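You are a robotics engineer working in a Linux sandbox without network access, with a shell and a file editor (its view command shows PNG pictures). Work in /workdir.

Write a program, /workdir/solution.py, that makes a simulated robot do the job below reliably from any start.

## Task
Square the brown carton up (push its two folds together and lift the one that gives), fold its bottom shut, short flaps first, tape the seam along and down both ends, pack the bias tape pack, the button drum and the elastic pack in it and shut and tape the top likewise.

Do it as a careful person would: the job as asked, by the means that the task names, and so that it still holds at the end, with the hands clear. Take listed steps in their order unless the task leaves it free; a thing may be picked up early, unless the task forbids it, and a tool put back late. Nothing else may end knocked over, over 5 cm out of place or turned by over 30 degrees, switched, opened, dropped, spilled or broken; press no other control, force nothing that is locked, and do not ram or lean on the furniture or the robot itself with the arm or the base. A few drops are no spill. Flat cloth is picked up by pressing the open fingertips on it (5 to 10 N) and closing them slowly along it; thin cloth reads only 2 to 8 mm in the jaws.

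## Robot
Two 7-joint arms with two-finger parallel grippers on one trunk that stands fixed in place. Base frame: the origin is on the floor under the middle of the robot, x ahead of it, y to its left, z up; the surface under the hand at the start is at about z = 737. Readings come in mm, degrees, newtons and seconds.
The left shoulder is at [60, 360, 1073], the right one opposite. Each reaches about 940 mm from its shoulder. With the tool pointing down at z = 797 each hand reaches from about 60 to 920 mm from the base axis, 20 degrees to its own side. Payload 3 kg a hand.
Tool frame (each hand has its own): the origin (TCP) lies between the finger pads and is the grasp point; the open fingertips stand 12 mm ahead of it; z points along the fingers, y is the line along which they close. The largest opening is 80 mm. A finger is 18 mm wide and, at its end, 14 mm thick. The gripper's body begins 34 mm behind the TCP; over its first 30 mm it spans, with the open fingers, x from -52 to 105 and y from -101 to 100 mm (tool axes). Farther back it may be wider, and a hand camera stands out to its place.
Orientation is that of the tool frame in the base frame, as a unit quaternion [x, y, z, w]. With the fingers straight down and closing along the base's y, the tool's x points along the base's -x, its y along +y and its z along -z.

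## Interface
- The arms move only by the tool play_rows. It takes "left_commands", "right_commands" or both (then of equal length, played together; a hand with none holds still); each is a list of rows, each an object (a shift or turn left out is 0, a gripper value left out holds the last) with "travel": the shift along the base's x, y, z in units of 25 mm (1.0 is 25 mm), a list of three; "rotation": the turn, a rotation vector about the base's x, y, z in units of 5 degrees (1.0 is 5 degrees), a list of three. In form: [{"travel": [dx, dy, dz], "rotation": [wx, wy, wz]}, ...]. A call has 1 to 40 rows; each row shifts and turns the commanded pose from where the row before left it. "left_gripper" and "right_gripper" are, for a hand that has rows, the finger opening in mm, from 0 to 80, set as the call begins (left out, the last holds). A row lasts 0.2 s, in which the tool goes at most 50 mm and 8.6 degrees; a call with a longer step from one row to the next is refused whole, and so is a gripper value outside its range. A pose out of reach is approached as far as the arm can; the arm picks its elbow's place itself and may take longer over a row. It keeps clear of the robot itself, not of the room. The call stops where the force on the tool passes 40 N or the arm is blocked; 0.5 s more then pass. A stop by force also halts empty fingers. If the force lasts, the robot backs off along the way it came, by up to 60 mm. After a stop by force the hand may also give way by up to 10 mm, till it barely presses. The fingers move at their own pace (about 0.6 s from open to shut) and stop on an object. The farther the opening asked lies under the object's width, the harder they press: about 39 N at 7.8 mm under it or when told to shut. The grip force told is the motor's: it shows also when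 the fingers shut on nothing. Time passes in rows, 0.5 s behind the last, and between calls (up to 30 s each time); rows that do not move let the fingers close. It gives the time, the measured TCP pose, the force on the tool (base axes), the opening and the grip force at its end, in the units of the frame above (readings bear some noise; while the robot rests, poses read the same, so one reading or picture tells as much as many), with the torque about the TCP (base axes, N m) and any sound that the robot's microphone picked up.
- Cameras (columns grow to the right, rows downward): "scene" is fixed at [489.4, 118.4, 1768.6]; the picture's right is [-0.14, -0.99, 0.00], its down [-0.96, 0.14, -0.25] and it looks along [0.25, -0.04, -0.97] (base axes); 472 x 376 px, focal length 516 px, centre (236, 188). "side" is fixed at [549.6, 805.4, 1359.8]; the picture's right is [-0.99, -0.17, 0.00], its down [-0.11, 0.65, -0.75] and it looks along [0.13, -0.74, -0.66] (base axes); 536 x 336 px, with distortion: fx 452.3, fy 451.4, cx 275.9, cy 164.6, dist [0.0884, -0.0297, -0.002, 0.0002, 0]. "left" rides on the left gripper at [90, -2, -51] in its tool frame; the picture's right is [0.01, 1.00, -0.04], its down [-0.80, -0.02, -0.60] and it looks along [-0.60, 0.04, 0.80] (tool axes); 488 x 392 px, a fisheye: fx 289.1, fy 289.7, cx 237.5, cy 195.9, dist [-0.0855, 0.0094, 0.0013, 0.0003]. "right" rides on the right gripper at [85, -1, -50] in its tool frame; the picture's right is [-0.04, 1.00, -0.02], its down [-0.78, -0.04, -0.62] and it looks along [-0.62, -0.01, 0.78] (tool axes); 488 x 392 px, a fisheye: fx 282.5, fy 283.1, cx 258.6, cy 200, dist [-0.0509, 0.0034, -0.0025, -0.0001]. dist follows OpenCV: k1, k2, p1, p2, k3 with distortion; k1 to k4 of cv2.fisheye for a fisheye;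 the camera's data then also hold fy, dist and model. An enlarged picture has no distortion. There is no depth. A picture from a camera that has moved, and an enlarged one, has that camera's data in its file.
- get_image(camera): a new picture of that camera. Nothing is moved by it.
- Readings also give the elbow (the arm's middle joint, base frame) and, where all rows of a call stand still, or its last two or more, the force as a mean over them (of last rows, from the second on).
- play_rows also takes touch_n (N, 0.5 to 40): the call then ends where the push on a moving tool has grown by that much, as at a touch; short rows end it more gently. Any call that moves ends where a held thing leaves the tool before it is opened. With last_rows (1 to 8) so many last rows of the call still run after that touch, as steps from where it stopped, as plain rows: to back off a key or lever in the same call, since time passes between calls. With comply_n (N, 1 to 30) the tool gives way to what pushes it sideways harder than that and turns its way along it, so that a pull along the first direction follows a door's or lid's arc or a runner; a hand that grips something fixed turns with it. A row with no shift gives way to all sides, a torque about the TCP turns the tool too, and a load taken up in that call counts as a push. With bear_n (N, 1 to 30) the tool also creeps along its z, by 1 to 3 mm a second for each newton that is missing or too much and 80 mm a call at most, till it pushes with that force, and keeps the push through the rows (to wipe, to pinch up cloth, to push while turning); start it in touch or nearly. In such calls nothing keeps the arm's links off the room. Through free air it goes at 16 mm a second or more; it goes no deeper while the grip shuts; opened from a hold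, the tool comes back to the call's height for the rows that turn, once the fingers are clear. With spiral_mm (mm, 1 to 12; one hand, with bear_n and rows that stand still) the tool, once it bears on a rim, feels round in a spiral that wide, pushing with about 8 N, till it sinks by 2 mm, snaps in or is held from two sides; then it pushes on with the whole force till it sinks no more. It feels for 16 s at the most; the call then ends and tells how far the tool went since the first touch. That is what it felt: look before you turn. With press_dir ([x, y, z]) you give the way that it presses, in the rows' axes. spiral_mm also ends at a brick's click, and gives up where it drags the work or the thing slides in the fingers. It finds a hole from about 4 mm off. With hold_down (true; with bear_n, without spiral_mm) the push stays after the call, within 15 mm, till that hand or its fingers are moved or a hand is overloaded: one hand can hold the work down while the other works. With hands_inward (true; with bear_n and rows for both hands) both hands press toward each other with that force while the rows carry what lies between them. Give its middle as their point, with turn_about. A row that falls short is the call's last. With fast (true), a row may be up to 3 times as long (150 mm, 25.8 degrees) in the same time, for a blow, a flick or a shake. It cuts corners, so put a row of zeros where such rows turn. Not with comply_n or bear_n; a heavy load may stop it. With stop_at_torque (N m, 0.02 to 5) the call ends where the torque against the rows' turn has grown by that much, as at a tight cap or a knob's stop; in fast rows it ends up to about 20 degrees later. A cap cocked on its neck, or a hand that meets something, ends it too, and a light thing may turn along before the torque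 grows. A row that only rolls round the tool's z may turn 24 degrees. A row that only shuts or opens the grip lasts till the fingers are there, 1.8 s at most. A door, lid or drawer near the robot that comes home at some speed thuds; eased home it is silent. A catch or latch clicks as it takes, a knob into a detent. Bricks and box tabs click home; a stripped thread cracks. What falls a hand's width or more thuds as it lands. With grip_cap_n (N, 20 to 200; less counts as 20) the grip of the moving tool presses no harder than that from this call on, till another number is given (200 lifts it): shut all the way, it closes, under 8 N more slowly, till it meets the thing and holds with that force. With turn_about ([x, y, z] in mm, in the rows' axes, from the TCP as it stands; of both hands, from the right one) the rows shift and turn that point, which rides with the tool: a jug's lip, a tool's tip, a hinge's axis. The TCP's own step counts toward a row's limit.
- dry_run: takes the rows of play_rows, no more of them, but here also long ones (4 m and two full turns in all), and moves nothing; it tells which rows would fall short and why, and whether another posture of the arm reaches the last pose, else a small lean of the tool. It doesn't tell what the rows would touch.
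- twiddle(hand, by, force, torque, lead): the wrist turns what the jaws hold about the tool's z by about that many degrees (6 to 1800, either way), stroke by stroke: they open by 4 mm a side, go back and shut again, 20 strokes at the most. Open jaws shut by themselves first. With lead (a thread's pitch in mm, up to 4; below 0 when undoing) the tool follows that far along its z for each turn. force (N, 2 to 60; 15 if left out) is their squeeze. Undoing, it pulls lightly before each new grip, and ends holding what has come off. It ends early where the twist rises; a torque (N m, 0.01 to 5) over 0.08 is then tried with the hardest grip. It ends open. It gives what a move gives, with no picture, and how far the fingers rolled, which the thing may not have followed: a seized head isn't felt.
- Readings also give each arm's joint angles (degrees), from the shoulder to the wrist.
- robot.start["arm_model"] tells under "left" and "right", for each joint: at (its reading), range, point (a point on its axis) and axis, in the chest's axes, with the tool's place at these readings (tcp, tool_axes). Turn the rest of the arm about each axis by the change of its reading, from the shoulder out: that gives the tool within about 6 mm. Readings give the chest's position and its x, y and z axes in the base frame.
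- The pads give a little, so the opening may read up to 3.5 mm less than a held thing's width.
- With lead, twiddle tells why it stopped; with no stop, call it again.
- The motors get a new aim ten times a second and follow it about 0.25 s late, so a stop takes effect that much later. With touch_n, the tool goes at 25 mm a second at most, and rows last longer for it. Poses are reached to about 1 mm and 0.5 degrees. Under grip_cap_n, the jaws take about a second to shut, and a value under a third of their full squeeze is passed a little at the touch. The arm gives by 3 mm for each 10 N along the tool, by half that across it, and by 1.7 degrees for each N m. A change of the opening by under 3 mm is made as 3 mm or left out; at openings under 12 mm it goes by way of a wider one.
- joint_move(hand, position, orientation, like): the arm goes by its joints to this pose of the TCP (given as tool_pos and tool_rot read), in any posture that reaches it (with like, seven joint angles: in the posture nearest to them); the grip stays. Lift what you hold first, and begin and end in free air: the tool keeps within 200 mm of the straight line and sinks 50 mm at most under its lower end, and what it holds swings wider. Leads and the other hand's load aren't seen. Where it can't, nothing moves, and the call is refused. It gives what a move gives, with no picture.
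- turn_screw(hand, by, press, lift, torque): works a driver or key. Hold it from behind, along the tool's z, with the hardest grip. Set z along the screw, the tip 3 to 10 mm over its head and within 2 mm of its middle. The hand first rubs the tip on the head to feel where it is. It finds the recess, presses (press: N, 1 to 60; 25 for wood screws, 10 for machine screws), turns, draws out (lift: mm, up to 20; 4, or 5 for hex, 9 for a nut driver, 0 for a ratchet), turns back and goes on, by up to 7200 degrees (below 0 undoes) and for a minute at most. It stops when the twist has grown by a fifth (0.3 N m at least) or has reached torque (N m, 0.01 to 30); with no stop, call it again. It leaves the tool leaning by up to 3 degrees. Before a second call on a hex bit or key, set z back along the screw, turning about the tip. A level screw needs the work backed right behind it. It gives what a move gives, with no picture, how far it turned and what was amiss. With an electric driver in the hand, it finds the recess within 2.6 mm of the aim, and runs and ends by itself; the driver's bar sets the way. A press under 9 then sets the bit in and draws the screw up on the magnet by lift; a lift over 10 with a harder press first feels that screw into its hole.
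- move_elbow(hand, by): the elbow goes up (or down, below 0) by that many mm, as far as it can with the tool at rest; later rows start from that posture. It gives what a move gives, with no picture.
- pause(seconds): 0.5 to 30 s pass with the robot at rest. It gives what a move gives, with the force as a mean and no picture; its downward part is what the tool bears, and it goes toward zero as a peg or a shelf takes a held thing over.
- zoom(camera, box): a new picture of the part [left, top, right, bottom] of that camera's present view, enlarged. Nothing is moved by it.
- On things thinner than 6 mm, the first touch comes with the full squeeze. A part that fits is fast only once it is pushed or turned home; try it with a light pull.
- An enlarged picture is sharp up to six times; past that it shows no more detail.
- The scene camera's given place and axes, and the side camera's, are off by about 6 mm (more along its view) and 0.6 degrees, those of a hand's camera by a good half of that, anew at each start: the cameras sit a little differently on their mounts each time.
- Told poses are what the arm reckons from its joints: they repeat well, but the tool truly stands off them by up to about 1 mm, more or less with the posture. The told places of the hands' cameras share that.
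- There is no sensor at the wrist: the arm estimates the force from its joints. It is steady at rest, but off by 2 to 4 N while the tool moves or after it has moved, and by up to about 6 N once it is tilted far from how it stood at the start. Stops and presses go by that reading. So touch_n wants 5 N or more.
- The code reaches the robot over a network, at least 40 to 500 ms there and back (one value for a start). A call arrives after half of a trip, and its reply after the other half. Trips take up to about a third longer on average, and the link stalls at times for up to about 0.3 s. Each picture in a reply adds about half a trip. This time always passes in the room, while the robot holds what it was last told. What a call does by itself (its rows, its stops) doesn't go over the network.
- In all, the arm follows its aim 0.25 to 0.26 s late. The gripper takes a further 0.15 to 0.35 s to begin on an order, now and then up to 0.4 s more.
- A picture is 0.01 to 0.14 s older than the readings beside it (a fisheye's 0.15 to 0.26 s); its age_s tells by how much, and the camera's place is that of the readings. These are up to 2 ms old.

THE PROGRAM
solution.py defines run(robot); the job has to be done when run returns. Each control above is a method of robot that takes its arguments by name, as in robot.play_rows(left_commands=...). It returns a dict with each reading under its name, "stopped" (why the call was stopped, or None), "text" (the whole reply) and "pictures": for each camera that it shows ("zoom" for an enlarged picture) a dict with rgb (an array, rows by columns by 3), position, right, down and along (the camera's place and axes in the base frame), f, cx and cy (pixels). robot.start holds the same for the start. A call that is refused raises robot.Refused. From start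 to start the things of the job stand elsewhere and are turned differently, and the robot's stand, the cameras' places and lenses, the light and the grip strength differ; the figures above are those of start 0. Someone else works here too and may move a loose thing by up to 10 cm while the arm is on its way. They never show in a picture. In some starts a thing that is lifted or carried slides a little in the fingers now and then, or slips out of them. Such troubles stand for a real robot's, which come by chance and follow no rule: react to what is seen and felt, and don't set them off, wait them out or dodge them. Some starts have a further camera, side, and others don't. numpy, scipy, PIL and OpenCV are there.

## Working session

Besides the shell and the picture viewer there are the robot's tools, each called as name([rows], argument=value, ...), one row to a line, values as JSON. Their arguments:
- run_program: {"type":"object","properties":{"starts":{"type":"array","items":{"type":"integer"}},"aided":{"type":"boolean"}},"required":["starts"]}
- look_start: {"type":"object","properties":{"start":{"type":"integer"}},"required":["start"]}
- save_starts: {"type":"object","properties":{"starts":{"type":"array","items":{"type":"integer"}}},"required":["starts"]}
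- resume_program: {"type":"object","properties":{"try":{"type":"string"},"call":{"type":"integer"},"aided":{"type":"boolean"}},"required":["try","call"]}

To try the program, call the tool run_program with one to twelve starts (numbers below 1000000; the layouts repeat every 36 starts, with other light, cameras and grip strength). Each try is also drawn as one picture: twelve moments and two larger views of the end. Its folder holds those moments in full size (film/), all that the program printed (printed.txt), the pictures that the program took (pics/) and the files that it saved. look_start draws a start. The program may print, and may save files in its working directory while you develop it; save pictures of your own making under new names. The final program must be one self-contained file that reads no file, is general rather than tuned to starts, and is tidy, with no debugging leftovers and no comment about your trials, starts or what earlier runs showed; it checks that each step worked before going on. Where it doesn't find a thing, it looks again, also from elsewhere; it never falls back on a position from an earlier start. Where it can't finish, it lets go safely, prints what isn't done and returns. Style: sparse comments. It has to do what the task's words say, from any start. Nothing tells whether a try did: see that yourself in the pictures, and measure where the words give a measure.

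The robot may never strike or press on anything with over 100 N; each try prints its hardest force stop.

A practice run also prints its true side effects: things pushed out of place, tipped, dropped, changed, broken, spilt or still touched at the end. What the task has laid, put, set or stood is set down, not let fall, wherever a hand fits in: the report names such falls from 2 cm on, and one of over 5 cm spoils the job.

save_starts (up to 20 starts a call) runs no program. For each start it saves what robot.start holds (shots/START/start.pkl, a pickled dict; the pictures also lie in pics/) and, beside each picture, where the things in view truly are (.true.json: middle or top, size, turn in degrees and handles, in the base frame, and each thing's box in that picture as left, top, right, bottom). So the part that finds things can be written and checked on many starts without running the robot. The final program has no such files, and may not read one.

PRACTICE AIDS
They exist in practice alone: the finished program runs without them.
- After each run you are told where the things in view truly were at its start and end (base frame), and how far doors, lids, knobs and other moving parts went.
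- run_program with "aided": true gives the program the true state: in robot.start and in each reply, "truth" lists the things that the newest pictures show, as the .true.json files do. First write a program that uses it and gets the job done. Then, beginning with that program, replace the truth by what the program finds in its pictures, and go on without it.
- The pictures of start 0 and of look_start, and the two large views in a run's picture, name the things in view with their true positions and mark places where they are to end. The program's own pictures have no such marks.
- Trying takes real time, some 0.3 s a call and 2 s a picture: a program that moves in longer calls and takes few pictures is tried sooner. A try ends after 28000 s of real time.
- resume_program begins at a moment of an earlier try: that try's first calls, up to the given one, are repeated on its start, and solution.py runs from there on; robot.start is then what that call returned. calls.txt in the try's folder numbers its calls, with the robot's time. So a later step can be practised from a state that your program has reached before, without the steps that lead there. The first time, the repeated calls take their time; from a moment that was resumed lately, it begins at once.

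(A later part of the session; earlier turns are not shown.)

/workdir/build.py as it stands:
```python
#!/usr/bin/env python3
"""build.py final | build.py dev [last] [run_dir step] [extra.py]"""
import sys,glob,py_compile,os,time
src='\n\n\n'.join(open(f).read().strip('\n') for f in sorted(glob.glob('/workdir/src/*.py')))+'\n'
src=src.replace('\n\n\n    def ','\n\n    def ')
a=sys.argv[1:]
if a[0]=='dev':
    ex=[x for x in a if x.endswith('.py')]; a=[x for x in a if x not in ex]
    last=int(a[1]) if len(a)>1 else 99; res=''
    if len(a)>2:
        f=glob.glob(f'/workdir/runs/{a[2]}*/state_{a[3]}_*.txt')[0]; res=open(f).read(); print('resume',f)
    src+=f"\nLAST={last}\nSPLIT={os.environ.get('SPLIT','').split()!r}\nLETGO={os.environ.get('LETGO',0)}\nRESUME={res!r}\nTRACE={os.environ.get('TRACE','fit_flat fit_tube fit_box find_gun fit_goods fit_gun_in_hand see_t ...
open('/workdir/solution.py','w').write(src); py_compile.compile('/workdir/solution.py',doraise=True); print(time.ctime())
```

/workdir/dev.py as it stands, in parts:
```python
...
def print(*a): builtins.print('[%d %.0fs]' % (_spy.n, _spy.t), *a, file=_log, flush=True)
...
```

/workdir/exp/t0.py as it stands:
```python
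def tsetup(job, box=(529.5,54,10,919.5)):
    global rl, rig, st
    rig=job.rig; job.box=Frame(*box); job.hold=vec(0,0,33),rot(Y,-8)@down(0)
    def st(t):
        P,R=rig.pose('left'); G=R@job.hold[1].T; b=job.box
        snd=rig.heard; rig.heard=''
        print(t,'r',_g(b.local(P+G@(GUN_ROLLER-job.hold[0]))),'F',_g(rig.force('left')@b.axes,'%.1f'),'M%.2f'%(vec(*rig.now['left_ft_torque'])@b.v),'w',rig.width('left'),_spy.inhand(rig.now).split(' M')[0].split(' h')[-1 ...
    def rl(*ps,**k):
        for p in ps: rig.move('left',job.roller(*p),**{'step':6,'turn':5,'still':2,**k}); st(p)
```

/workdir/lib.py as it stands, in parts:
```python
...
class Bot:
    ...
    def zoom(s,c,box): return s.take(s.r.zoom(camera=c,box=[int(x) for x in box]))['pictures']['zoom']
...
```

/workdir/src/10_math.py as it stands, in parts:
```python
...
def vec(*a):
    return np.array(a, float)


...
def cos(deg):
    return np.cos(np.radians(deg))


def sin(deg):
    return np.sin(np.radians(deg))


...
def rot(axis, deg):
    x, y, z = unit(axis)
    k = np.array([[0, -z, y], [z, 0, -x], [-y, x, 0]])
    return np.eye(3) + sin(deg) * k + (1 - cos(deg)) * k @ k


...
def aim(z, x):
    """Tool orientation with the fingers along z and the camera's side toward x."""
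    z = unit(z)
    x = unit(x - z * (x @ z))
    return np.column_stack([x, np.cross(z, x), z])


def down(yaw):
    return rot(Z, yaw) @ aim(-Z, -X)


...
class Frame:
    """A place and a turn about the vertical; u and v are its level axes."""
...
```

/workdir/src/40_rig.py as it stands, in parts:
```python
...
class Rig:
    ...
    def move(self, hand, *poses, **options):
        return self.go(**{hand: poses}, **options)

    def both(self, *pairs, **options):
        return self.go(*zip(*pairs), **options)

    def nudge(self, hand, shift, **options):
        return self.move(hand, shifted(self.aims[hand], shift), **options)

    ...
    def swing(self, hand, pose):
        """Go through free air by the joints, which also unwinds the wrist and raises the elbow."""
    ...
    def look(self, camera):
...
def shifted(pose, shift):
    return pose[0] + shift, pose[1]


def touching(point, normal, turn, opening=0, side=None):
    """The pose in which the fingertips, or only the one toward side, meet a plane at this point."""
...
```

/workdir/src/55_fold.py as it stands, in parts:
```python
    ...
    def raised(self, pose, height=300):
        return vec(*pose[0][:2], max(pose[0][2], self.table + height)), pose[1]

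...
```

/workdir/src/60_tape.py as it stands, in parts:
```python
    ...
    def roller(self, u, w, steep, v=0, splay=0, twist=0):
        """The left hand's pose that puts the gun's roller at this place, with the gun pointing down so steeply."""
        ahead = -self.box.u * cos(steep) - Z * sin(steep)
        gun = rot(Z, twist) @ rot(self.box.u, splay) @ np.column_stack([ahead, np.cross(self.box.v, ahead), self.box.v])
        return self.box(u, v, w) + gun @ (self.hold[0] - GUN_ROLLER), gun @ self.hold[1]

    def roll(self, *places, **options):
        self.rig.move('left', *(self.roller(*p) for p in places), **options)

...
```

```bash
cd /workdir && cat dev.py; cat lg.sh mv.sh ed.py; ls runs | tail -15; ls runs/053_start37* 
```

```text
# ---- development wrapper ----
import builtins, pickle, base64, zlib, sys, traceback, time
np.set_printoptions(precision=1, suppress=True, linewidth=200)
_log = open('log.txt', 'w'); _moves = open('moves.txt', 'w')
def _g(v, p='%.0f'): return ','.join(p % x for x in v)
class Spy:
    def __init__(s, robot, n=0):
        s.r = robot; s.start = robot.start; s.Refused = robot.Refused; s.n = n; s.T = {}; s.t = 0; s.take(robot.start); s.rig = None
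    def take(s, r):
        s.fresh = set(); s.t = r.get('time_s', s.t)
        for t in r.get('truth') or []: s.T[t['name']] = t; s.fresh.add(t['name'])
    def ang(s, n):
        n = 'brown carton ' + n
        return '%.0f' % s.T[n]['now'] if n in s.fresh else '?'
    def truth(s):
        if not s.fresh: return ''
        o = 'W%s B[%s] T[%s]' % (s.ang('left wall') if s.ang('left wall') != '?' else s.ang('right wall'), *[' '.join(s.ang('%s %s flap' % (a, e)) for a in ('left', 'right', 'front', 'back')) for e in ('bottom', 'top')])
        c = s.T['brown carton'] if 'brown carton' in s.fresh else None
        if c:
            a = c['yaw']
            if c['tilt'] < 30: o += ' flat %s y%.0f t%.0f' % (_g(vec(*c['centre']) + 75 * vec(cos(a), sin(a), 0)), a, c['tilt'])
            elif 'brown carton back wall' in s.fresh: o += ' box %s y%.0f t%.0f' % (_g((vec(*c['centre']) + s.T['brown carton back wall']['centre']) / 2), a, c['tilt'])
            else: o += ' front %s y%.0f t%.0f' % (_g(c['centre']), a, c['tilt'])
        return o
    def things(s):
        return ' | '.join('%s %s y%.0f t%.0f' % (n.split()[-2], _g(s.T[n]['centre']), s.T[n]['yaw'], s.T[n]['tilt']) for n in ('red tape gun', *GOODS) if n in s.fresh)
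    def inhand(s, r):
        if 'red tape gun' not in s.fresh or not 15 < r['left_grip_width'] < 40: return ''
        g = s.T['red tape gun']; P = vec(*r['left_tool_pos']); R = Rotation.from_quat(r['left_tool_rot']).as_matrix()
        c, h = (vec(*g['centre']) - P) @ R, (vec(*g['handles'][0]) - P) @ R
        return 'c%s h%s piv%.0f pry%.0f M%s' % (_g(c), _g(h), np.degrees(np.arctan2((c - h)[2], -(c - h)[0])), np.degrees(np.arcsin(unit(c - h)[1])), _g(vec(*r['left_ft_torque']) @ R * 100))
    def __getattr__(s, name):
        def call(**k):
            f = sys._getframe(1)
            while f and not (isinstance(f.f_locals.get('self'), Job) and f.f_code.co_name not in ('insist', 'travel')): f = f.f_back
            where = f.f_code.co_name if f else ''
            try: r = getattr(s.r, name)(**k)
            except s.Refused as e:
                print('REFUSED', where, name, e); raise
            s.n += 1; s.take(r)
            if 'left_tool_pos' in r:
                hs = ' '.join('%s %s F%s w%.0f' % (h[0].upper(), _g(r[h + '_tool_pos']), _g(r[h + '_wrist_force']), r[h + '_grip_width']) for h in HANDS)
                extra = ' | '.join(l for l in r['text'].split('\n') if not l.startswith(('left_', 'right_', 'left joints', 'right joints', 'time_s', 'chest', 'stops so far', 'hardest', 'truth')))
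                extra = extra.replace('the force on the tool changed by as much as was asked', 'touch').split('; the commanded')[0].split('(the readings')[0]
                if name != 'pause': builtins.print(s.n, where, hs, s.truth(), extra, '#', *[_g(r[h + '_joint angles']) for h in HANDS], '#', s.things(), '#', s.inhand(r), file=_moves, flush=True)
                if extra and name != 'pause' and not extra.rstrip().endswith(('touch', 'rip', 'snap')) and 'mean' not in extra: print('>>', where, extra)
            else: builtins.print(s.n, where, name, k.get('camera'), file=_moves, flush=True)
            return {k: v for k, v in r.items() if k != 'truth'}
        return call
def print(*a): builtins.print('[%d %.0fs]' % (_spy.n, _spy.t), *a, file=_log, flush=True)
def _show(x):
    if isinstance(x, Frame): return '(%s)' % _g(x.state, '%.1f')
    if isinstance(x, (tuple, list)): return ' '.join(map(_show, x))
    if isinstance(x, float): return '%.2f' % x
    return str(x).replace('\n', '')
def _trace(name):
    f = globals()[name]
    def g(*a, **k):
        r = f(*a, **k); print('  ', name, *[x for x in a if isinstance(x, str)], _show(r), '~', _spy.things() if 'g' in name.split('_')[1][0] else _spy.truth()); return r
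    globals()[name] = g
for _n in TRACE:
    if _n in globals(): _trace(_n)
_go = Rig.go
def _split(self, left=(), right=(), **k):
    f = sys._getframe(1)
    while f and f.f_code.co_name not in SPLIT: f = f.f_back
    n = max(len(left), len(right))
    if not f or n < 2: return _go(self, left, right, **k)
    for i in range(n):
        if _go(self, *[[p[min(i, len(p) - 1)]] if p else () for p in (left, right)], **k): return True
        k.pop('opening', None)
    return False
Rig.go = _split
def _pack(x):
    if isinstance(x, (Frame, Bench, Arm, Rig, Job)): return ('@' + type(x).__name__, {k: _pack(v) for k, v in x.__dict__.items() if k not in ('robot', 'now')})
    if isinstance(x, dict): return {k: _pack(v) for k, v in x.items()}
    if isinstance(x, (list, tuple)): return type(x)(_pack(v) for v in x)
    if isinstance(x, View): return None
    if isinstance(x, np.ndarray) and x.size > 9999: return x.round().astype(np.float32)
    return x
def _unpack(x):
    if isinstance(x, tuple) and len(x) == 2 and isinstance(x[0], str) and x[0][:1] == '@':
        o = object.__new__(globals()[x[0][1:]]); o.__dict__.update(_unpack(x[1])); return o
    if isinstance(x, dict): return {k: _unpack(v) for k, v in x.items()}
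    if isinstance(x, (list, tuple)): return type(x)(_unpack(v) for v in x)
    return x
def run(robot):
    global _spy
    if RESUME:
        first, n, state = pickle.loads(zlib.decompress(base64.b64decode(RESUME)))
        _spy = Spy(robot, n); old = _unpack(state); now = robot.start if 'left_tool_pos' in robot.start else _spy.pause(seconds=0.5)
        init = Rig.__init__; Rig.__init__ = lambda s, r: None; job = Job(_spy); job.__dict__.update(old.__dict__); job.rig.robot = _spy; job.rig.now = now
        for h in HANDS:
            if norm(job.rig.aims[h][0] - job.rig.pose(h)[0]) > 12: print('DIVERGED', h, job.rig.aims[h][0], job.rig.pose(h)[0]); job.rig.aims[h] = job.rig.pose(h)
    else:
        first = 0; _spy = Spy(robot); job = Job(_spy)
    t0 = time.time()
    for i, (name, step) in list(enumerate(job.steps()))[first:LAST]:
        try: step()
        except Exception as e:
            print('FAILED', i, name, repr(e), _spy.truth(), ' < '.join('%s:%d' % (f.name, f.lineno) for f in traceback.extract_tb(e.__traceback__)[:0:-1]))
            for c in ('scene', 'left', 'right'): _spy.get_image(camera=c)
            if LETGO: job.let_go()
            return
        print('done', i, name, _spy.truth(), _show([job.lay_at, job.fold_at, job.tape_at]) if i == 0 else '')
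        open('state_%d_%d.txt' % (i + 1, _spy.n), 'w').write(base64.b64encode(zlib.compress(pickle.dumps((i + 1, _spy.n, _pack(job))))).decode())
    try:
        if 'extra' in globals(): extra(job)
    except Exception: print(traceback.format_exc()[-400:])
    print('END real %.0f s' % (time.time() - t0))
#!/bin/bash
# lg.sh [run-prefix] : logs of the last batch
p=${1:-$(ls runs | tail -1 | cut -c1-3)}
for d in runs/$p*; do echo "## $d"; grep -v "${X:-^$}" $d/log.txt | grep "${G:-.}" | cut -c1-${W:-190} | tail -${N:-60}; done; date
#!/bin/bash
# mv.sh run from to [fields]
awk -v a=$2 -v b=$3 '$1>=a && $1<=b' runs/$1*/moves.txt | grep -v get_image | cut -d'#' -f${4:-1} | sed -E 's/-0([] ,])/0\1/g; s/ [BT]\[([01?] ?){4}\]//g; s/ B\[(90 ?|\? ?){4}\]//g' | cut -c1-${W:-200}
def sub(f,a,b):
    f='/workdir/src/'+f+'.py' if '.' not in f else f
    s=open(f).read(); assert s.count(a)==1,(f,a,s.count(a)); open(f,'w').write(s.replace(a,b))
def fn(f,name,new):
    """replace a whole def (method or function)"""
    import re
    f='/workdir/src/'+f+'.py'; s=open(f).read()
    m=re.search(r'^( *)def '+name+r'\(.*\n(?:(?:\1 +.*)?\n)*',s+'\n',re.M); assert m,name
    old=m.group(0); tail=old[len(old.rstrip('\n')):]
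    open(f,'w').write(((s+'\n')[:m.start()]+(new.strip('\n')+tail if new else '')+(s+'\n')[m.end():]).rstrip('\n')+'\n')
048_start48
048_start49
048_start50
049_start37
050_start37
051_start109
051_start37
051_start73
052_start37
052_start39
052_start48
052_start49
053_start37
054_start37
055_start37
calls.txt
film
film.png
log.txt
moves.txt
pics
printed.txt
solution.py
state_7_155.txt
```

```bash
cd /workdir && cat exp/t4.py; cat > exp/t6.py <<'E'
def extra(job):
    tsetup(job,(530.3,55,10,920)); job.hold=vec(12,0,33),rot(Y,-16)@down(0); box=job.box
    mv=lambda *ps,**k: job.roll(*ps,**k)
    mv((-160,-10,82),(-150,-38,82),step=15)
    for u in (-120,-112,-104,-96,-88):
        mv((u-45,-38,82),(u,-38,82),(-135,-38,82),step=48,still=3); st(('tap',u)) if 'rip' not in rig.heard else None
        if 'rip' in rig.heard: st(('tap',u)); break
    mv((-135,0,85),(-125,28,90),(-107,28,94),step=12); rl((-107,15,94),(-50,14,94))
    beside = touching(box(30, -56, 6), Z, aim(box.v * sin(35) - Z * cos(35), -box.v))
    rig.nudge('right', Z * 25, step=15)
    rig.move('right', shifted(beside, Z * 18))
    rig.move('right', shifted(beside, -Z * 9), step=5)
    mv((40, 13, 94), (108, 13, 90), (110, 17, 80), (112, 19, 40), (135, 19, 37), (145, -38, 37), step=8, turn=5); st('far')
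    for u in (120,112,104,96):
        mv((u+45,-38,37),(u,-38,37),(135,-38,37),step=48,still=3); st(('tap',u)) if 'rip' not in rig.heard else None
        if 'rip' in rig.heard: st(('tap',u)); break
    mv((145, -58, 45), (185, -58, 65), (230, -58, 85), step=8, turn=5); st('cut')
    rig.nudge('right', Z * 30, step=15)
    rig.move('right', job.raised(shifted(rig.aims['right'], -box.v * 150)))
    mv((200, 50, 90), (-20, 50, 90, 225), step=30, turn=6)
    rig.robot.zoom(camera='scene',box=[190,150,310,250])
E
./build.py dev 6 052_start37 6 exp/t0.py exp/t6.py
```

```text
def extra(job):
    rig=job.rig; b=job.box
    rig.move('left',(b(-190,60,130),down(b.yaw-15))); rig.look('left')
    rig.move('left',(b(0,300,150),down(b.yaw-90)))
    rig.swing('right',(b(170,-60,90),down(b.yaw+150))); rig.look('right')
resume /workdir/runs/052_start37/state_6_100.txt
Mon Jan  4 12:09:23 2027
```

resume_program(try="053_start37", call=121, aided=true)

```text
start 37: the program ran to its end; ended at 289 s after 19 calls; force stops 0; side effects: none; picture: runs/056_start37/film.png
truly, at the start (base frame, mm): brown carton middle [611.0, 144.0, 749.0], turned -97.0 degrees; bias tape pack middle [610.0, -323.0, 774.0], turned -122.0 degrees; brown carton inside top [567.0, 149.0, 825.0], turned -97.0 degrees; button drum middle [553.0, -251.0, 775.0], turned 112.0 degrees; elastic pack middle [667.0, -256.0, 773.0], turned 54.0 degrees; red tape gun middle [578.0, 400.0, 776.0], turned 20.0 degrees; brown carton left wall middle [615.0, 178.0, 755.0], turned to 2.0 degrees (shut 90.0, open 0.0); brown carton left bottom flap middle [531.0, 188.0, 755.0], turned to 0.0 degrees (shut 90.0, open 0.0); brown carton left top flap middle [700.0, 169.0, 755.0], turned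 to 0.0 degrees (shut 90.0, open 0.0); brown carton front bottom flap middle [523.0, 154.0, 749.0], turned to 0.0 degrees (shut 90.0, open 0.0); brown carton front top flap middle [700.0, 133.0, 749.0], turned to 0.0 degrees (shut 90.0, open 0.0); order board middle [614.0, -286.0, 753.0], turned -92.0 degrees; brown carton back wall middle [594.0, -5.0, 758.0], turned to 178.0 degrees (shut 90.0, open 0.0); brown carton back bottom flap middle [506.0, 5.0, 758.0], turned to 0.0 degrees (shut 90.0, open 0.0); carton leaflet middle [874.0, 40.0, 880.0], turned -100.0 degrees; small yellow t-shirt middle [473.0, -529.0, 797.0], its own corners (two of the hem, then the upper outer ends) [[484.0, -608.0, 767.0], [470.0, -536.0, 767.0], [568.0, -473.0, 767.0], [401.0, -590.0, 767.0]], the middle of its top edge [490.0, -444.0, 771.0], 20% lying open
truly, at the end (base frame, mm): brown carton middle [555.0, -37.0, 873.0], turned 18.0 degrees; bias tape pack middle [610.0, -323.0, 774.0], turned -122.0 degrees; brown carton inside top [531.0, 36.0, 918.0], turned 18.0 degrees; button drum middle [553.0, -251.0, 775.0], turned 112.0 degrees; elastic pack middle [667.0, -256.0, 773.0], turned 54.0 degrees; brown carton front bottom flap middle [543.0, -1.0, 924.0], turned to 90.3 degrees (shut 90.0, open 0.0); brown carton left bottom flap middle [464.0, 12.0, 920.0], turned to 90.0 degrees (shut 90.0, open 0.0); brown carton right bottom flap middle [604.0, 61.0, 920.0], turned to 90.0 degrees (shut 90.0, open 0.0); brown carton back bottom flap middle [525.0, 74.0, 924.0], turned to 90.3 degrees (shut 90.0, open 0.0); brown carton right wall middle [641.0, 71.0, 873.0], turned to 87.5 degrees (shut 90.0, open 0.0); brown carton left wall middle [428.0, 2.0, 873.0], turned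 to 87.5 degrees (shut 90.0, open 0.0); brown carton front top flap middle [555.0, -38.0, 785.0], turned to -0.3 degrees (shut 90.0, open 0.0); brown carton back wall middle [514.0, 111.0, 873.0], turned to 92.5 degrees (shut 90.0, open 0.0); order board middle [614.0, -286.0, 753.0], turned -92.0 degrees; brown carton right top flap middle [641.0, 71.0, 789.0], turned to -0.0 degrees (shut 90.0, open 0.0); brown carton left top flap middle [428.0, 2.0, 789.0], turned to 0.0 degrees (shut 90.0, open 0.0)
truly, parts that move: brown carton left wall turns from 90 (shut) to 0 (open) degrees: 2 at the start, 2 to 87.5 on the way, 87.5 at the end; brown carton left bottom flap turns from 90 (shut) to 0 (open) degrees: 0 at the start, 0 to 90 on the way, 90 at the end; brown carton left top flap turns from 90 (shut) to 0 (open) degrees: 0 at the start, 0 to 0 on the way, 0 at the end; brown carton front bottom flap turns from 90 (shut) to 0 (open) degrees: 0 at the start, 0 to 90.3 on the way, 90.3 at the end; brown carton front top flap turns from 90 (shut) to 0 (open) degrees: 0 at the start, -1.8 to 0 on the way, -0.3 at the end; brown carton back wall turns from 90 (shut) to 0 (open) degrees: 178 at the start, 92.5 to 178 on the way, 92.5 at the end; brown carton back bottom flap turns from 90 (shut) to 0 (open) degrees: 0 at the start, 0 to 90.3 on the way, 90.3 at the end; brown carton right bottom flap turns from 90 (shut) to 0 (open) degrees: 90 at the start, 89.8 to 90 on the way, 90 at the end
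```

```bash
cd /workdir && ./lg.sh
```

```text
## runs/056_start37
[100 243s] DIVERGED left [476.9 109.5 976.7] [ 353.9   27.2 1138.4]
[102 247s] ('tap', -120) r -136,-0,-38 F -0.5,-0.8,-5.5 M0.05 w 22.1 62,0,-14 piv16 pry10    530,55,873 y10
[103 249s] ('tap', -112) r -136,-1,-38 F -1.3,-0.1,-4.5 M0.08 w 22.1 61,-0,-13 piv16 pry10 rip   531,55,873 y10
[105 253s] (-107, 15, 94) r -107,-1,19 F -2.5,0.0,3.8 M-0.26 w 22.1 61,0,-13 piv16 pry11 rip   531,55,873 y10
[106 256s] (-50, 14, 94) r -49,-1,19 F -3.3,-0.5,8.2 M-0.30 w 22.1 61,-0,-14 piv16 pry11 riprip   531,55,873 y10
[111 272s] far r 144,-1,-37 F -2.0,-0.9,-4.6 M0.01 w 24.2 61,8,-11 piv14 pry3 ripriprip   531,54,873 y10
[112 274s] ('tap', 120) r 134,-1,-37 F -0.1,0.6,-5.5 M-0.10 w 23.9 60,8,-11 piv14 pry3    532,54,873 y10
[113 276s] ('tap', 112) r 134,-1,-37 F -2.6,0.4,-5.6 M-0.08 w 23.9 61,7,-12 piv15 pry4    532,54,873 y10
[114 278s] ('tap', 104) r 135,-1,-37 F 0.3,0.4,-5.0 M0.03 w 23.9 61,8,-12 piv15 pry4    532,54,873 y10
[115 280s] ('tap', 96) r 134,-1,-37 F 0.2,-1.8,-5.5 M0.04 w 24.4 61,8,-11 piv15 pry3    532,54,873 y10
[116 283s] cut r 228,-2,-58 F -0.0,-0.1,-5.1 M0.23 w 22.1 60,-0,-12 piv15 pry10  SNAP  532,54,873 y10
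[119 289s] >> roll heard: thud | stopped in row 15 (left hand): the held thing left the tool
[119 289s]     ~~~~~~~^^^^^^^^^^^^^^^^^^^^^^^^^^^^
  File "solution.py", line 1180, in _split
    if not f or n < 2: return _go(self, left, right, **k)
                              ~~~^^^^^^^^^^^^^^^^^^^^^^^^
  File "solution.py", line 479, in go
    raise Slipped(self.now['stopped'])
<run_path>.Slipped: stopped in row 15 (left hand): the held thing left the tool; the commanded pose is now the measured one
[119 289s] END real 95 s
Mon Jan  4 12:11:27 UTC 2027
```

```bash
cd /workdir && ./mv.sh 056 108 120 1,2,4; ./mv.sh 053 120 140 1,2,4
```

```text
108  L 437,42,1106 F-3,-1,8 w22 R 568,6,960 F-1,-2,2 w80 W87 T[0 0 -1 2] box 531,54,873 y10 t90  # 24,-21,4,151,104,51,46 19,18,12,116,46,42,-104 # c-28,17,12 h61,0,-14 piv16 pry10 M41,36,23
109  L 436,42,1106 F-2,-1,7 w22 R 568,6,940 F-6,-2,15 w80 W87 T[0 0 -1 2] box 531,54,873 y10 t90  # 24,-21,4,151,104,51,46 18,20,12,117,47,41,-106 # c-29,18,12 h62,0,-14 piv16 pry11 M43,37,26
110 roll L 727,94,1082 F0,0,-6 w24 R 568,6,940 F-5,-2,16 w80 W87 T[0 0 -1 2] box 531,54,873 y10 t90 heard: rip, rip, rip # 10,31,-5,92,85,81,102 18,20,12,116,47,41,-106 # c-31,14,12 h61,7,-11 piv14 pr
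111 roll L 787,104,1012 F-2,-1,-5 w24 R 568,6,940 F-4,-2,15 w80 W87 T[? 0 -1 2] box 531,54,873 y10 t90  # 8,50,-5,72,86,86,113 18,20,12,117,47,41,-106 # c-31,13,12 h61,8,-11 piv14 pry3 M-10,49,3
112 roll L 777,102,1011 F0,1,-6 w24 R 569,6,940 F-2,0,16 w80 W87 T[? 0 0 2] box 532,54,873 y10 t90  # 8,47,-5,75,86,85,112 18,20,12,116,47,41,-106 # c-31,13,12 h60,8,-11 piv14 pry3 M-43,47,23
113 roll L 777,102,1012 F-3,0,-6 w24 R 569,6,941 F-2,-2,14 w80 W87 T[? 0 -1 2] box 532,54,873 y10 t90  # 8,47,-4,75,86,85,112 18,20,12,116,47,41,-106 # c-31,14,12 h61,7,-12 piv15 pry4 M-29,61,17
114 roll L 778,102,1012 F0,0,-5 w24 R 569,6,941 F-2,-2,16 w80 W87 T[? 0 -1 2] box 532,54,873 y10 t90  # 9,48,-6,75,87,86,112 18,20,12,116,47,41,-106 # c-31,14,12 h61,8,-12 piv15 pry4 M-35,46,7
115 roll L 778,102,1011 F0,-2,-6 w24 R 569,6,940 F0,-1,16 w80 W88 T[? 0 -1 2] box 532,54,873 y10 t90  # 8,47,-5,75,86,85,112 18,20,12,116,47,41,-106 # c-31,13,13 h61,8,-11 piv15 pry3 M-38,24,7
116 roll L 739,94,1035 F0,0,-5 w22 R 569,6,941 F0,0,15 w80 W88 T[0 0 -1 2] box 532,54,873 y10 t90 heard: snap # 13,30,-5,96,89,68,62 18,20,12,116,47,41,-106 # c-31,17,12 h60,0,-12 piv15 pry10 M-6,28,-
117  L 740,94,1036 F0,-1,-5 w22 R 568,7,963 F1,-1,1 w80 W88 T[0 0 0 2] box 532,54,873 y10 t90  # 13,30,-5,96,89,68,62 18,18,12,116,46,43,-103 # c-31,17,12 h60,0,-11 piv14 pry10 M-6,49,-2
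118  L 739,94,1036 F0,-1,-5 w22 R 594,-142,1049 F1,0,2 w80 W88 box 532,54,873 y10 t90  # 13,30,-5,96,89,68,62 8,6,6,118,41,61,-108 # c-31,17,12 h60,0,-11 piv14 pry10 M-10,72,-6
119 roll L 440,270,1142 F0,0,0 w0 R 594,-141,1048 F1,-1,2 w80 W88 box 534,37,873 y18 t90 heard: thud | stopped in row 15 (left hand): the held thing left the tool # 4,-30,-17,153,69,78,59 8,6,6,118,40
120 roll L 417,164,1136 F-1,0,-5 w22 R 576,66,940 F-1,-3,16 w80 W87 T[? 0 -2 3] box 530,55,873 y10 t90  # 18,-36,-11,158,80,62,61 23,36,12,87,22,70,-122 # c-27,18,12 h62,0,-13 piv16 pry11 M11,69,-4
121 roll L 354,27,1138 F0,0,-6 w22 R 576,66,940 F-1,-2,16 w80 W87 T[? 0 -2 3] box 530,55,873 y10 t90  # 30,-36,8,158,103,46,66 23,36,12,87,22,70,-122 # c-27,17,13 h62,0,-13 piv16 pry10 M-14,42,-27
122 roll L 373,30,1080 F-2,0,-4 w22 R 576,66,940 F-2,-3,16 w80 W87 T[? 0 -2 3] box 530,55,873 y10 t90  # 29,-26,6,158,107,51,57 23,36,12,87,22,70,-122 # c-27,18,12 h62,0,-14 piv16 pry11 M34,40,-16
123 roll L 380,32,1047 F0,0,-5 w22 R 576,66,940 F-2,-2,16 w80 W87 T[? 0 -2 3] box 530,55,873 y10 t90  # 28,-20,5,158,110,53,51 23,36,12,87,22,70,-122 # c-28,17,13 h62,0,-14 piv16 pry10 M32,48,-17
124 roll L 409,36,1046 F-5,-2,-6 w23 R 577,66,941 F1,-2,15 w80 W87 T[? 0 -2 3] box 530,55,873 y10 t90  # 26,-16,3,154,106,55,52 23,36,12,87,22,70,-122 # c-28,18,12 h62,-3,-13 piv16 pry13 M-12,47,-72
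125 roll L 409,36,1092 F-3,0,-7 w23 R 577,66,941 F1,-2,15 w80 W87 T[? 0 -2 3] box 530,55,873 y10 t90  # 26,-22,3,153,102,53,60 23,36,12,87,22,70,-122 # c-28,18,12 h62,-3,-13 piv16 pry13 M-36,56,-32
126 roll L 389,34,1097 F0,0,-5 w22 R 577,66,941 F1,-2,15 w80 W87 T[? 0 -2 3] box 530,55,873 y10 t90  # 27,-26,5,156,105,50,57 23,36,12,87,22,70,-122 # c-29,17,12 h61,0,-12 piv15 pry11 M1,37,-17
127 roll L 376,32,1120 F-1,0,-5 w22 R 577,65,941 F1,-2,15 w80 W87 T[? 0 -2 3] box 530,55,873 y10 t90  # 28,-31,7,157,105,48,56 23,36,12,87,22,70,-122 # c-29,17,13 h61,0,-13 piv16 pry10 M4,33,5
128 roll L 380,32,1117 F-1,0,-5 w22 R 577,65,941 F1,-2,15 w80 W87 T[? 0 -2 3] box 530,55,873 y10 t90  # 28,-31,8,157,107,47,52 23,36,12,87,22,70,-122 # c-28,17,12 h61,0,-13 piv16 pry11 M34,57,-10
129 roll L 379,32,1108 F-2,0,4 w22 R 577,65,941 F1,-2,15 w80 W87 T[? 0 -2 3] box 530,55,873 y10 t90 heard: rip # 28,-30,8,158,108,47,49 23,36,12,87,22,70,-122 # c-29,17,13 h61,0,-13 piv16 pry11 M44,48
130 roll L 435,41,1107 F-3,2,6 w22 R 577,65,941 F1,-2,15 w80 W87 T[? 0 -2 3] box 530,55,873 y10 t90 heard: rip, rip # 24,-21,4,150,103,51,48 23,36,12,87,22,70,-122 # c-29,17,12 h62,0,-12 piv15 pry11 M
131 tape L 435,41,1107 F-3,1,5 w22 R 576,65,959 F2,1,0 w80 W87 T[? 0 -1 2] box 530,54,873 y10 t90  # 24,-21,4,150,103,51,48 23,35,12,87,22,72,-121 # c-29,17,12 h62,0,-13 piv15 pry11 M57,74,-15
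132 tape L 436,41,1107 F-2,0,5 w22 R 567,1,960 F0,0,0 w80 W87 T[? 0 -1 2] box 530,54,873 y10 t90  # 24,-21,4,150,103,51,48 18,17,12,118,47,42,-104 # c-29,17,13 h62,0,-13 piv16 pry10 M24,56,23
133 tape L 435,42,1107 F-1,0,4 w22 R 566,2,940 F-4,-1,17 w80 W87 T[? 0 -1 2] box 530,54,873 y10 t90  # 24,-21,4,150,103,51,48 18,19,12,118,48,40,-106 # c-29,17,13 h61,0,-13 piv16 pry11 M23,54,31
134 roll L 523,56,1107 F-3,-1,3 w22 R 566,2,940 F-4,-1,17 w80 W87 T[? 0 -1 2] box 531,54,873 y10 t90 heard: rip, rip # 21,-8,0,138,97,56,49 18,19,12,118,48,40,-106 # c-29,17,13 h62,0,-13 piv16 pry11 M
135 roll L 604,68,1110 F-2,0,4 w22 R 566,2,940 F-3,-1,16 w80 W87 T[? 0 -1 2] box 531,54,873 y10 t90 heard: rip, rip # 18,4,-2,124,91,60,56 18,19,12,118,48,40,-106 # c-29,18,12 h61,0,-14 piv16 pry11 M1
136 roll L 634,74,1114 F-2,0,-5 w22 R 567,2,941 F-4,-1,17 w80 W87 T[? 0 -1 2] box 531,54,873 y10 t90  # 16,9,-4,116,87,66,69 18,19,12,118,48,40,-106 # c-29,17,13 h61,-1,-13 piv16 pry11 M8,68,6
137 roll L 751,94,1076 F0,0,-4 w22 R 567,2,941 F-4,-1,18 w80 W87 T[? 0 -1 2] box 531,54,873 y10 t90  # 9,37,-4,83,84,84,112 18,19,12,118,48,40,-106 # c-29,17,12 h61,0,-14 piv16 pry10 M-17,23,35
138 roll L 778,98,1070 F-1,-1,-5 w22 R 567,2,941 F-2,-1,17 w80 W87 T[? 0 -1 2] box 531,54,873 y10 t90  # 8,44,-4,73,84,86,118 18,19,12,118,48,40,-106 # c-29,18,13 h62,0,-13 piv16 pry11 M-34,47,20
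139 roll L 780,98,1047 F0,0,-4 w22 R 567,2,941 F-2,-2,18 w80 W87 T[? 0 -1 2] box 531,54,873 y10 t90  # 7,46,-3,73,84,86,116 18,19,12,118,48,40,-106 # c-29,17,12 h61,0,-13 piv16 pry10 M-19,46,7
140 roll L 760,95,1046 F3,2,-6 w23 R 567,2,941 F-2,-1,17 w80 W87 T[? 0 -1 2] box 531,54,873 y10 t90  # 10,42,-6,80,85,86,113 18,19,12,118,48,40,-106 # c-30,15,12 h60,5,-13 piv15 pry6 M-26,36,38
```

View /workdir/runs/056_start37/film.png

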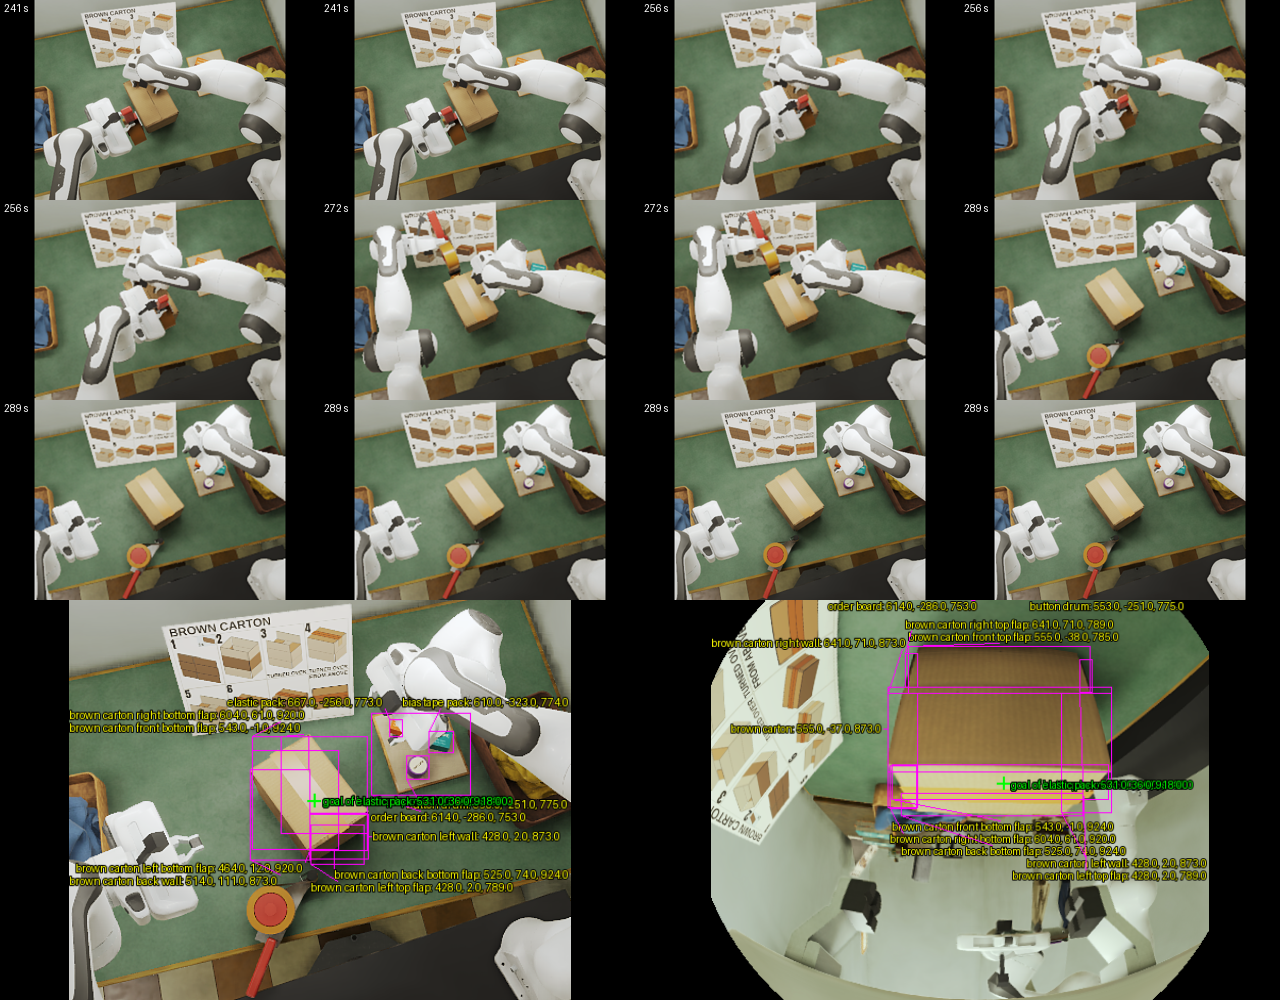

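```bash
cd /workdir && cat > exp/t7.py <<'E'
def extra(job):
    tsetup(job,(530.8,54.5,10,920)); job.hold=vec(12,0,33),rot(Y,-16)@down(0); box=job.box
    mv=lambda *ps,**k: job.roll(*ps,**k)
    rig.aims['right']=touching(box(30, -56, -3), Z, aim(box.v * sin(35) - Z * cos(35), -box.v)); rig.aims['left']=job.roller(-50,14,94)
    job.box=box=Frame(*box(-100,0,0)[:2],box.yaw,box.origin[2])
    rig.both((job.roller(100,13,90),touching(box(30, -56, -3), Z, aim(box.v * sin(35) - Z * cos(35), -box.v))),step=7,still=2); st('pulled'); print(box.state)
    S=25
    mv((108,13,90),(110, 17, 80), (112, 21, 40), (135, 19, S+4), (140, -10, S+2),(145, -42, S), step=10, turn=6); st('far'); print(rig.now['left_joint angles'])
    for u in (120,112,104,96):
        mv((u+45,-42,S),(u,-42,S),(135,-42,S),step=48,still=3); st(('tap',u)) if 'rip' not in rig.heard else None
        if 'rip' in rig.heard: st(('tap',u)); break
    for w in (-52,-62,-72):
        mv((u+45,w,S),(u,w,S),(135,w,S),step=48,still=5); st(('tap',u,w))
    mv((145, -58, 45), (185, -58, 65), (230, -58, 85), step=8, turn=5); st('cut')
    rig.nudge('right', Z * 30, step=15)
    rig.move('right', job.raised(shifted(rig.aims['right'], -box.v * 150)))
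    mv((230, -58, 90,200), step=20, turn=6)
    rig.swing('right',(box(190,-60,90),down(box.yaw+150))); rig.look('right')
E
./build.py dev 6 052_start37 6 exp/t0.py exp/t7.py; sed -n '125,135p' runs/056_start37/calls.txt | cut -c1-100
```

```text
resume /workdir/runs/052_start37/state_6_100.txt
Mon Jan  4 12:12:46 2027
125 251.0 s play_rows
126 252.6 s play_rows
127 255.5 s play_rows
128 256.5 s play_rows
129 258.3 s play_rows
130 260.1 s play_rows
131 268.7 s play_rows
132 272.4 s play_rows
133 274.2 s play_rows
134 276.0 s play_rows
135 278.5 s play_rows
```

resume_program(try="056_start37", call=130, aided=true)

```text
start 37: the program ran to its end; ended at 289 s after 10 calls; force stops 1, the hardest at 42 N; side effects: post carton front bottom is still touched; tape gun is still touched; picture: runs/057_start37/film.png
truly, at the start (base frame, mm): brown carton middle [611.0, 144.0, 749.0], turned -97.0 degrees; bias tape pack middle [610.0, -323.0, 774.0], turned -122.0 degrees; brown carton inside top [567.0, 149.0, 825.0], turned -97.0 degrees; button drum middle [553.0, -251.0, 775.0], turned 112.0 degrees; elastic pack middle [667.0, -256.0, 773.0], turned 54.0 degrees; red tape gun middle [578.0, 400.0, 776.0], turned 20.0 degrees; brown carton left wall middle [615.0, 178.0, 755.0], turned to 2.0 degrees (shut 90.0, open 0.0); brown carton left bottom flap middle [531.0, 188.0, 755.0], turned to 0.0 degrees (shut 90.0, open 0.0); brown carton left top flap middle [700.0, 169.0, 755.0], turned to 0.0 degrees (shut 90.0, open 0.0); brown carton front bottom flap middle [523.0, 154.0, 749.0], turned to 0.0 degrees (shut 90.0, open 0.0); brown carton front top flap middle [700.0, 133.0, 749.0], turned to 0.0 degrees (shut 90.0, open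 0.0); order board middle [614.0, -286.0, 753.0], turned -92.0 degrees; brown carton back wall middle [594.0, -5.0, 758.0], turned to 178.0 degrees (shut 90.0, open 0.0); brown carton back bottom flap middle [506.0, 5.0, 758.0], turned to 0.0 degrees (shut 90.0, open 0.0); carton leaflet middle [874.0, 40.0, 880.0], turned -100.0 degrees; small yellow t-shirt middle [473.0, -529.0, 797.0], its own corners (two of the hem, then the upper outer ends) [[484.0, -608.0, 767.0], [470.0, -536.0, 767.0], [568.0, -473.0, 767.0], [401.0, -590.0, 767.0]], the middle of its top edge [490.0, -444.0, 771.0], 20% lying open
truly, at the end (base frame, mm): brown carton middle [449.0, -44.0, 873.0], turned -4.0 degrees; bias tape pack middle [610.0, -323.0, 774.0], turned -122.0 degrees; brown carton inside top [454.0, 33.0, 918.0], turned -4.0 degrees; elastic pack middle [667.0, -256.0, 773.0], turned 54.0 degrees; brown carton front bottom flap middle [452.0, -5.0, 924.0], turned to 90.3 degrees (shut 90.0, open 0.0); brown carton right bottom flap middle [531.0, 29.0, 920.0], turned to 90.0 degrees (shut 90.0, open 0.0); red tape gun middle [586.0, 63.0, 1047.0], turned -161.0 degrees; brown carton back bottom flap middle [464.0, 71.0, 924.0], turned to 90.3 degrees (shut 90.0, open 0.0); brown carton left bottom flap middle [384.0, 37.0, 920.0], turned to 90.0 degrees (shut 90.0, open 0.0); brown carton right wall middle [569.0, 24.0, 873.0], turned to 87.4 degrees (shut 90.0, open 0.0); brown carton back wall middle [467.0, 109.0, 873.0], turned to 92.6 degrees (shut 90.0, open 0.0); brown carton left wall middle [346.0, 41.0, 873.0], turned to 87.4 degrees (shut 90.0, open 0.0); brown carton front top flap middle [449.0, -42.0, 785.0], turned to 1.6 degrees (shut 90.0, open 0.0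); brown carton right top flap middle [569.0, 24.0, 788.0], turned to -0.0 degrees (shut 90.0, open 0.0); brown carton back top flap middle [467.0, 109.0, 785.0], turned to 0.4 degrees (shut 90.0, open 0.0); brown carton left top flap middle [346.0, 41.0, 789.0], turned to 0.0 degrees (shut 90.0, open 0.0)
truly, parts that move: brown carton left wall turns from 90 (shut) to 0 (open) degrees: 2 at the start, 2 to 87.4 on the way, 87.4 at the end; brown carton left bottom flap turns from 90 (shut) to 0 (open) degrees: 0 at the start, 0 to 90 on the way, 90 at the end; brown carton left top flap turns from 90 (shut) to 0 (open) degrees: 0 at the start, 0 to 0 on the way, 0 at the end; brown carton front bottom flap turns from 90 (shut) to 0 (open) degrees: 0 at the start, 0 to 90.3 on the way, 90.3 at the end; brown carton front top flap turns from 90 (shut) to 0 (open) degrees: 0 at the start, -1.8 to 1.9 on the way, 1.6 at the end; brown carton back wall turns from 90 (shut) to 0 (open) degrees: 178 at the start, 92.6 to 178 on the way, 92.6 at the end; brown carton back bottom flap turns from 90 (shut) to 0 (open) degrees: 0 at the start, 0 to 90.3 on the way, 90.3 at the end; brown carton right bottom flap turns from 90 (shut) to 0 (open) degrees: 90 at the start, 89.8 to 90 on the way, 90 at the end
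```

```bash
cd /workdir && ./lg.sh; ls runs/057*/pics
```

```text
## runs/057_start37
[100 260s] DIVERGED left [476.9 109.5 976.7] [ 436.3   42.3 1106.4]
[100 260s] DIVERGED right [577.1  63.7 932. ] [567.8   6.1 940.4]
[101 264s] pulled r 103,-1,19 F -2.3,-0.5,8.7 M-0.25 w 22.1 62,0,-13 piv16 pry10 riprip   460,33,873 y-4
[101 264s] [432.3  37.1  10.  920. ]
[102 271s] far r 141,-0,-31 F 0.2,0.4,4.9 M1.30 w 28.6 57,-18,-8 piv13 pry28    459,34,873 y-4
[102 271s] [10.2, 40.9, -5.6, 91.4, 89.6, 87.9, 116.3]
[103 273s] ('tap', 120) r 131,-0,-32 F -3.1,-0.6,2.6 M1.31 w 28.6 56,-19,-8 piv13 pry29    459,34,873 y-4
[104 274s] ('tap', 112) r 131,1,-33 F -0.2,1.1,3.2 M1.39 w 28.9 55,-19,-8 piv13 pry29    458,34,873 y-4
[105 276s] ('tap', 104) r 130,1,-33 F -2.3,0.4,2.9 M1.45 w 28.9 55,-19,-8 piv13 pry29    458,34,873 y-4
[106 278s] ('tap', 96) r 130,-0,-33 F -0.6,0.8,2.9 M1.39 w 28.9 56,-19,-8 piv13 pry29    458,34,873 y-4
[107 280s] ('tap', 96, -52) r 130,0,-42 F -2.3,1.6,3.3 M1.39 w 30.7 53,-21,-8 piv13 pry32    458,34,873 y-4
[108 282s] ('tap', 96, -62) r 130,1,-51 F -1.1,0.4,4.2 M1.71 w 32.5 51,-23,-8 piv14 pry35    458,34,873 y-4
[109 284s] ('tap', 96, -72) r 129,0,-60 F -0.2,0.1,4.3 M1.76 w 34.6 48,-26,-8 piv14 pry38    458,34,873 y-4
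[110 289s] >> roll heard: rip | stopped in row 17 (left hand): the force on the tool passed its limit at 42 N 
[110 289s] n.py", line 1180, in _split
    if not f or n < 2: return _go(self, left, right, **k)
                              ~~~^^^^^^^^^^^^^^^^^^^^^^^^
  File "solution.py", line 482, in go
    raise Failed(self.now['stopped'])
<run_path>.Failed: stopped in row 17 (left hand): the force on the tool passed its limit at 42 N (the readings are from after the stop); the commanded pose is now the measured one
[110 289s] END real 59 s
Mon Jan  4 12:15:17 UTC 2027ls: cannot access 'runs/057*/pics': No such file or directory
```

```bash
cd /workdir && cat > exp/t7.py <<'E'
def extra(job):
    tsetup(job,(530.8,54.5,10,920)); job.hold=vec(12,0,33),rot(Y,-16)@down(0); box=job.box
    mv=lambda *ps,**k: job.roll(*ps,**k)
    rig.aims['right']=touching(box(30, -56, -3), Z, aim(box.v * sin(35) - Z * cos(35), -box.v)); rig.aims['left']=job.roller(-50,14,94)
    S=35
    mv((40,14,94),(104,14,90),step=10,still=2); st('top')
    rl((112, 26, 85), (130, 28, 60),(140,22,40),(148,-10,S+2),(148, -42, S), step=15, turn=6); print(rig.now['left_joint angles'])
    for u in (120,112,104,96):
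        mv((u+45,-42,S),(u,-42,S),(135,-42,S),step=48,still=3); st(('tap',u)) if 'rip' not in rig.heard else None
        if 'rip' in rig.heard: st(('tap',u)); break
    for w in (-52,-62,-72):
        mv((u+45,w,S),(u,w,S),(135,w,S),step=48,still=5); st(('tap',u,w))
    mv((145, -58, 45), (185, -58, 65), (230, -58, 85), step=8, turn=5); st('cut')
    rig.nudge('right', Z * 30, step=15)
    rig.move('right', job.raised(shifted(rig.aims['right'], -box.v * 150)))
    mv((230, -58, 90,200), step=20, turn=6)
    rig.swing('right',(box(190,-60,90),down(box.yaw+150))); rig.look('right')
E
./build.py dev 6 052_start37 6 exp/t0.py exp/t7.py
```

```text
resume /workdir/runs/052_start37/state_6_100.txt
Mon Jan  4 12:15:29 2027
```

resume_program(try="056_start37", call=130, aided=true)

```text
start 37: the program ran to its end; ended at 300 s after 20 calls; force stops 0; side effects: tape gun is still touched; picture: runs/058_start37/film.png
truly, at the start (base frame, mm): brown carton middle [611.0, 144.0, 749.0], turned -97.0 degrees; bias tape pack middle [610.0, -323.0, 774.0], turned -122.0 degrees; brown carton inside top [567.0, 149.0, 825.0], turned -97.0 degrees; button drum middle [553.0, -251.0, 775.0], turned 112.0 degrees; elastic pack middle [667.0, -256.0, 773.0], turned 54.0 degrees; red tape gun middle [578.0, 400.0, 776.0], turned 20.0 degrees; brown carton left wall middle [615.0, 178.0, 755.0], turned to 2.0 degrees (shut 90.0, open 0.0); brown carton left bottom flap middle [531.0, 188.0, 755.0], turned to 0.0 degrees (shut 90.0, open 0.0); brown carton left top flap middle [700.0, 169.0, 755.0], turned to 0.0 degrees (shut 90.0, open 0.0); brown carton front bottom flap middle [523.0, 154.0, 749.0], turned to 0.0 degrees (shut 90.0, open 0.0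); brown carton front top flap middle [700.0, 133.0, 749.0], turned to 0.0 degrees (shut 90.0, open 0.0); order board middle [614.0, -286.0, 753.0], turned -92.0 degrees; brown carton back wall middle [594.0, -5.0, 758.0], turned to 178.0 degrees (shut 90.0, open 0.0); brown carton back bottom flap middle [506.0, 5.0, 758.0], turned to 0.0 degrees (shut 90.0, open 0.0); carton leaflet middle [874.0, 40.0, 880.0], turned -100.0 degrees; small yellow t-shirt middle [473.0, -529.0, 797.0], its own corners (two of the hem, then the upper outer ends) [[484.0, -608.0, 767.0], [470.0, -536.0, 767.0], [568.0, -473.0, 767.0], [401.0, -590.0, 767.0]], the middle of its top edge [490.0, -444.0, 771.0], 20% lying open
truly, at the end (base frame, mm): brown carton middle [542.0, -22.0, 873.0], turned 10.0 degrees; bias tape pack middle [610.0, -323.0, 774.0], turned -122.0 degrees; brown carton inside top [528.0, 54.0, 918.0], turned 10.0 degrees; button drum middle [553.0, -251.0, 775.0], turned 112.0 degrees; elastic pack middle [667.0, -256.0, 773.0], turned 54.0 degrees; red tape gun middle [673.0, 285.0, 995.0], turned 115.0 degrees; brown carton right bottom flap middle [604.0, 69.0, 920.0], turned to 90.0 degrees (shut 90.0, open 0.0); brown carton right wall middle [641.0, 75.0, 873.0], turned to 87.6 degrees (shut 90.0, open 0.0); brown carton front bottom flap middle [535.0, 16.0, 924.0], turned to 90.3 degrees (shut 90.0, open 0.0); brown carton back bottom flap middle [527.0, 93.0, 924.0], turned to 90.3 degrees (shut 90.0, open 0.0); carton leaflet middle [874.0, 40.0, 880.0], turned -100.0 degrees; brown carton right top flap middle [641.0, 74.0, 789.0], turned to -0.0 degrees (shut 90.0, open 0.0); brown carton back wall middle [520.0, 130.0, 873.0], turned to 92.4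 degrees (shut 90.0, open 0.0); brown carton left bottom flap middle [459.0, 39.0, 920.0], turned to 90.0 degrees (shut 90.0, open 0.0); brown carton front top flap middle [542.0, -22.0, 785.0], turned to -0.1 degrees (shut 90.0, open 0.0); brown carton back top flap middle [521.0, 130.0, 785.0], turned to 1.0 degrees (shut 90.0, open 0.0)
truly, parts that move: brown carton left wall turns from 90 (shut) to 0 (open) degrees: 2 at the start, 2 to 87.6 on the way, 87.6 at the end; brown carton left bottom flap turns from 90 (shut) to 0 (open) degrees: 0 at the start, 0 to 90 on the way, 90 at the end; brown carton left top flap turns from 90 (shut) to 0 (open) degrees: 0 at the start, 0 to 0 on the way, 0 at the end; brown carton front bottom flap turns from 90 (shut) to 0 (open) degrees: 0 at the start, 0 to 90.3 on the way, 90.3 at the end; brown carton front top flap turns from 90 (shut) to 0 (open) degrees: 0 at the start, -1 to 0 on the way, -0.1 at the end; brown carton back wall turns from 90 (shut) to 0 (open) degrees: 178 at the start, 92.4 to 178 on the way, 92.4 at the end; brown carton back bottom flap turns from 90 (shut) to 0 (open) degrees: 0 at the start, 0 to 90.3 on the way, 90.3 at the end; brown carton right bottom flap turns from 90 (shut) to 0 (open) degrees: 90 at the start, 90 to 90 on the way, 90 at the end
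```

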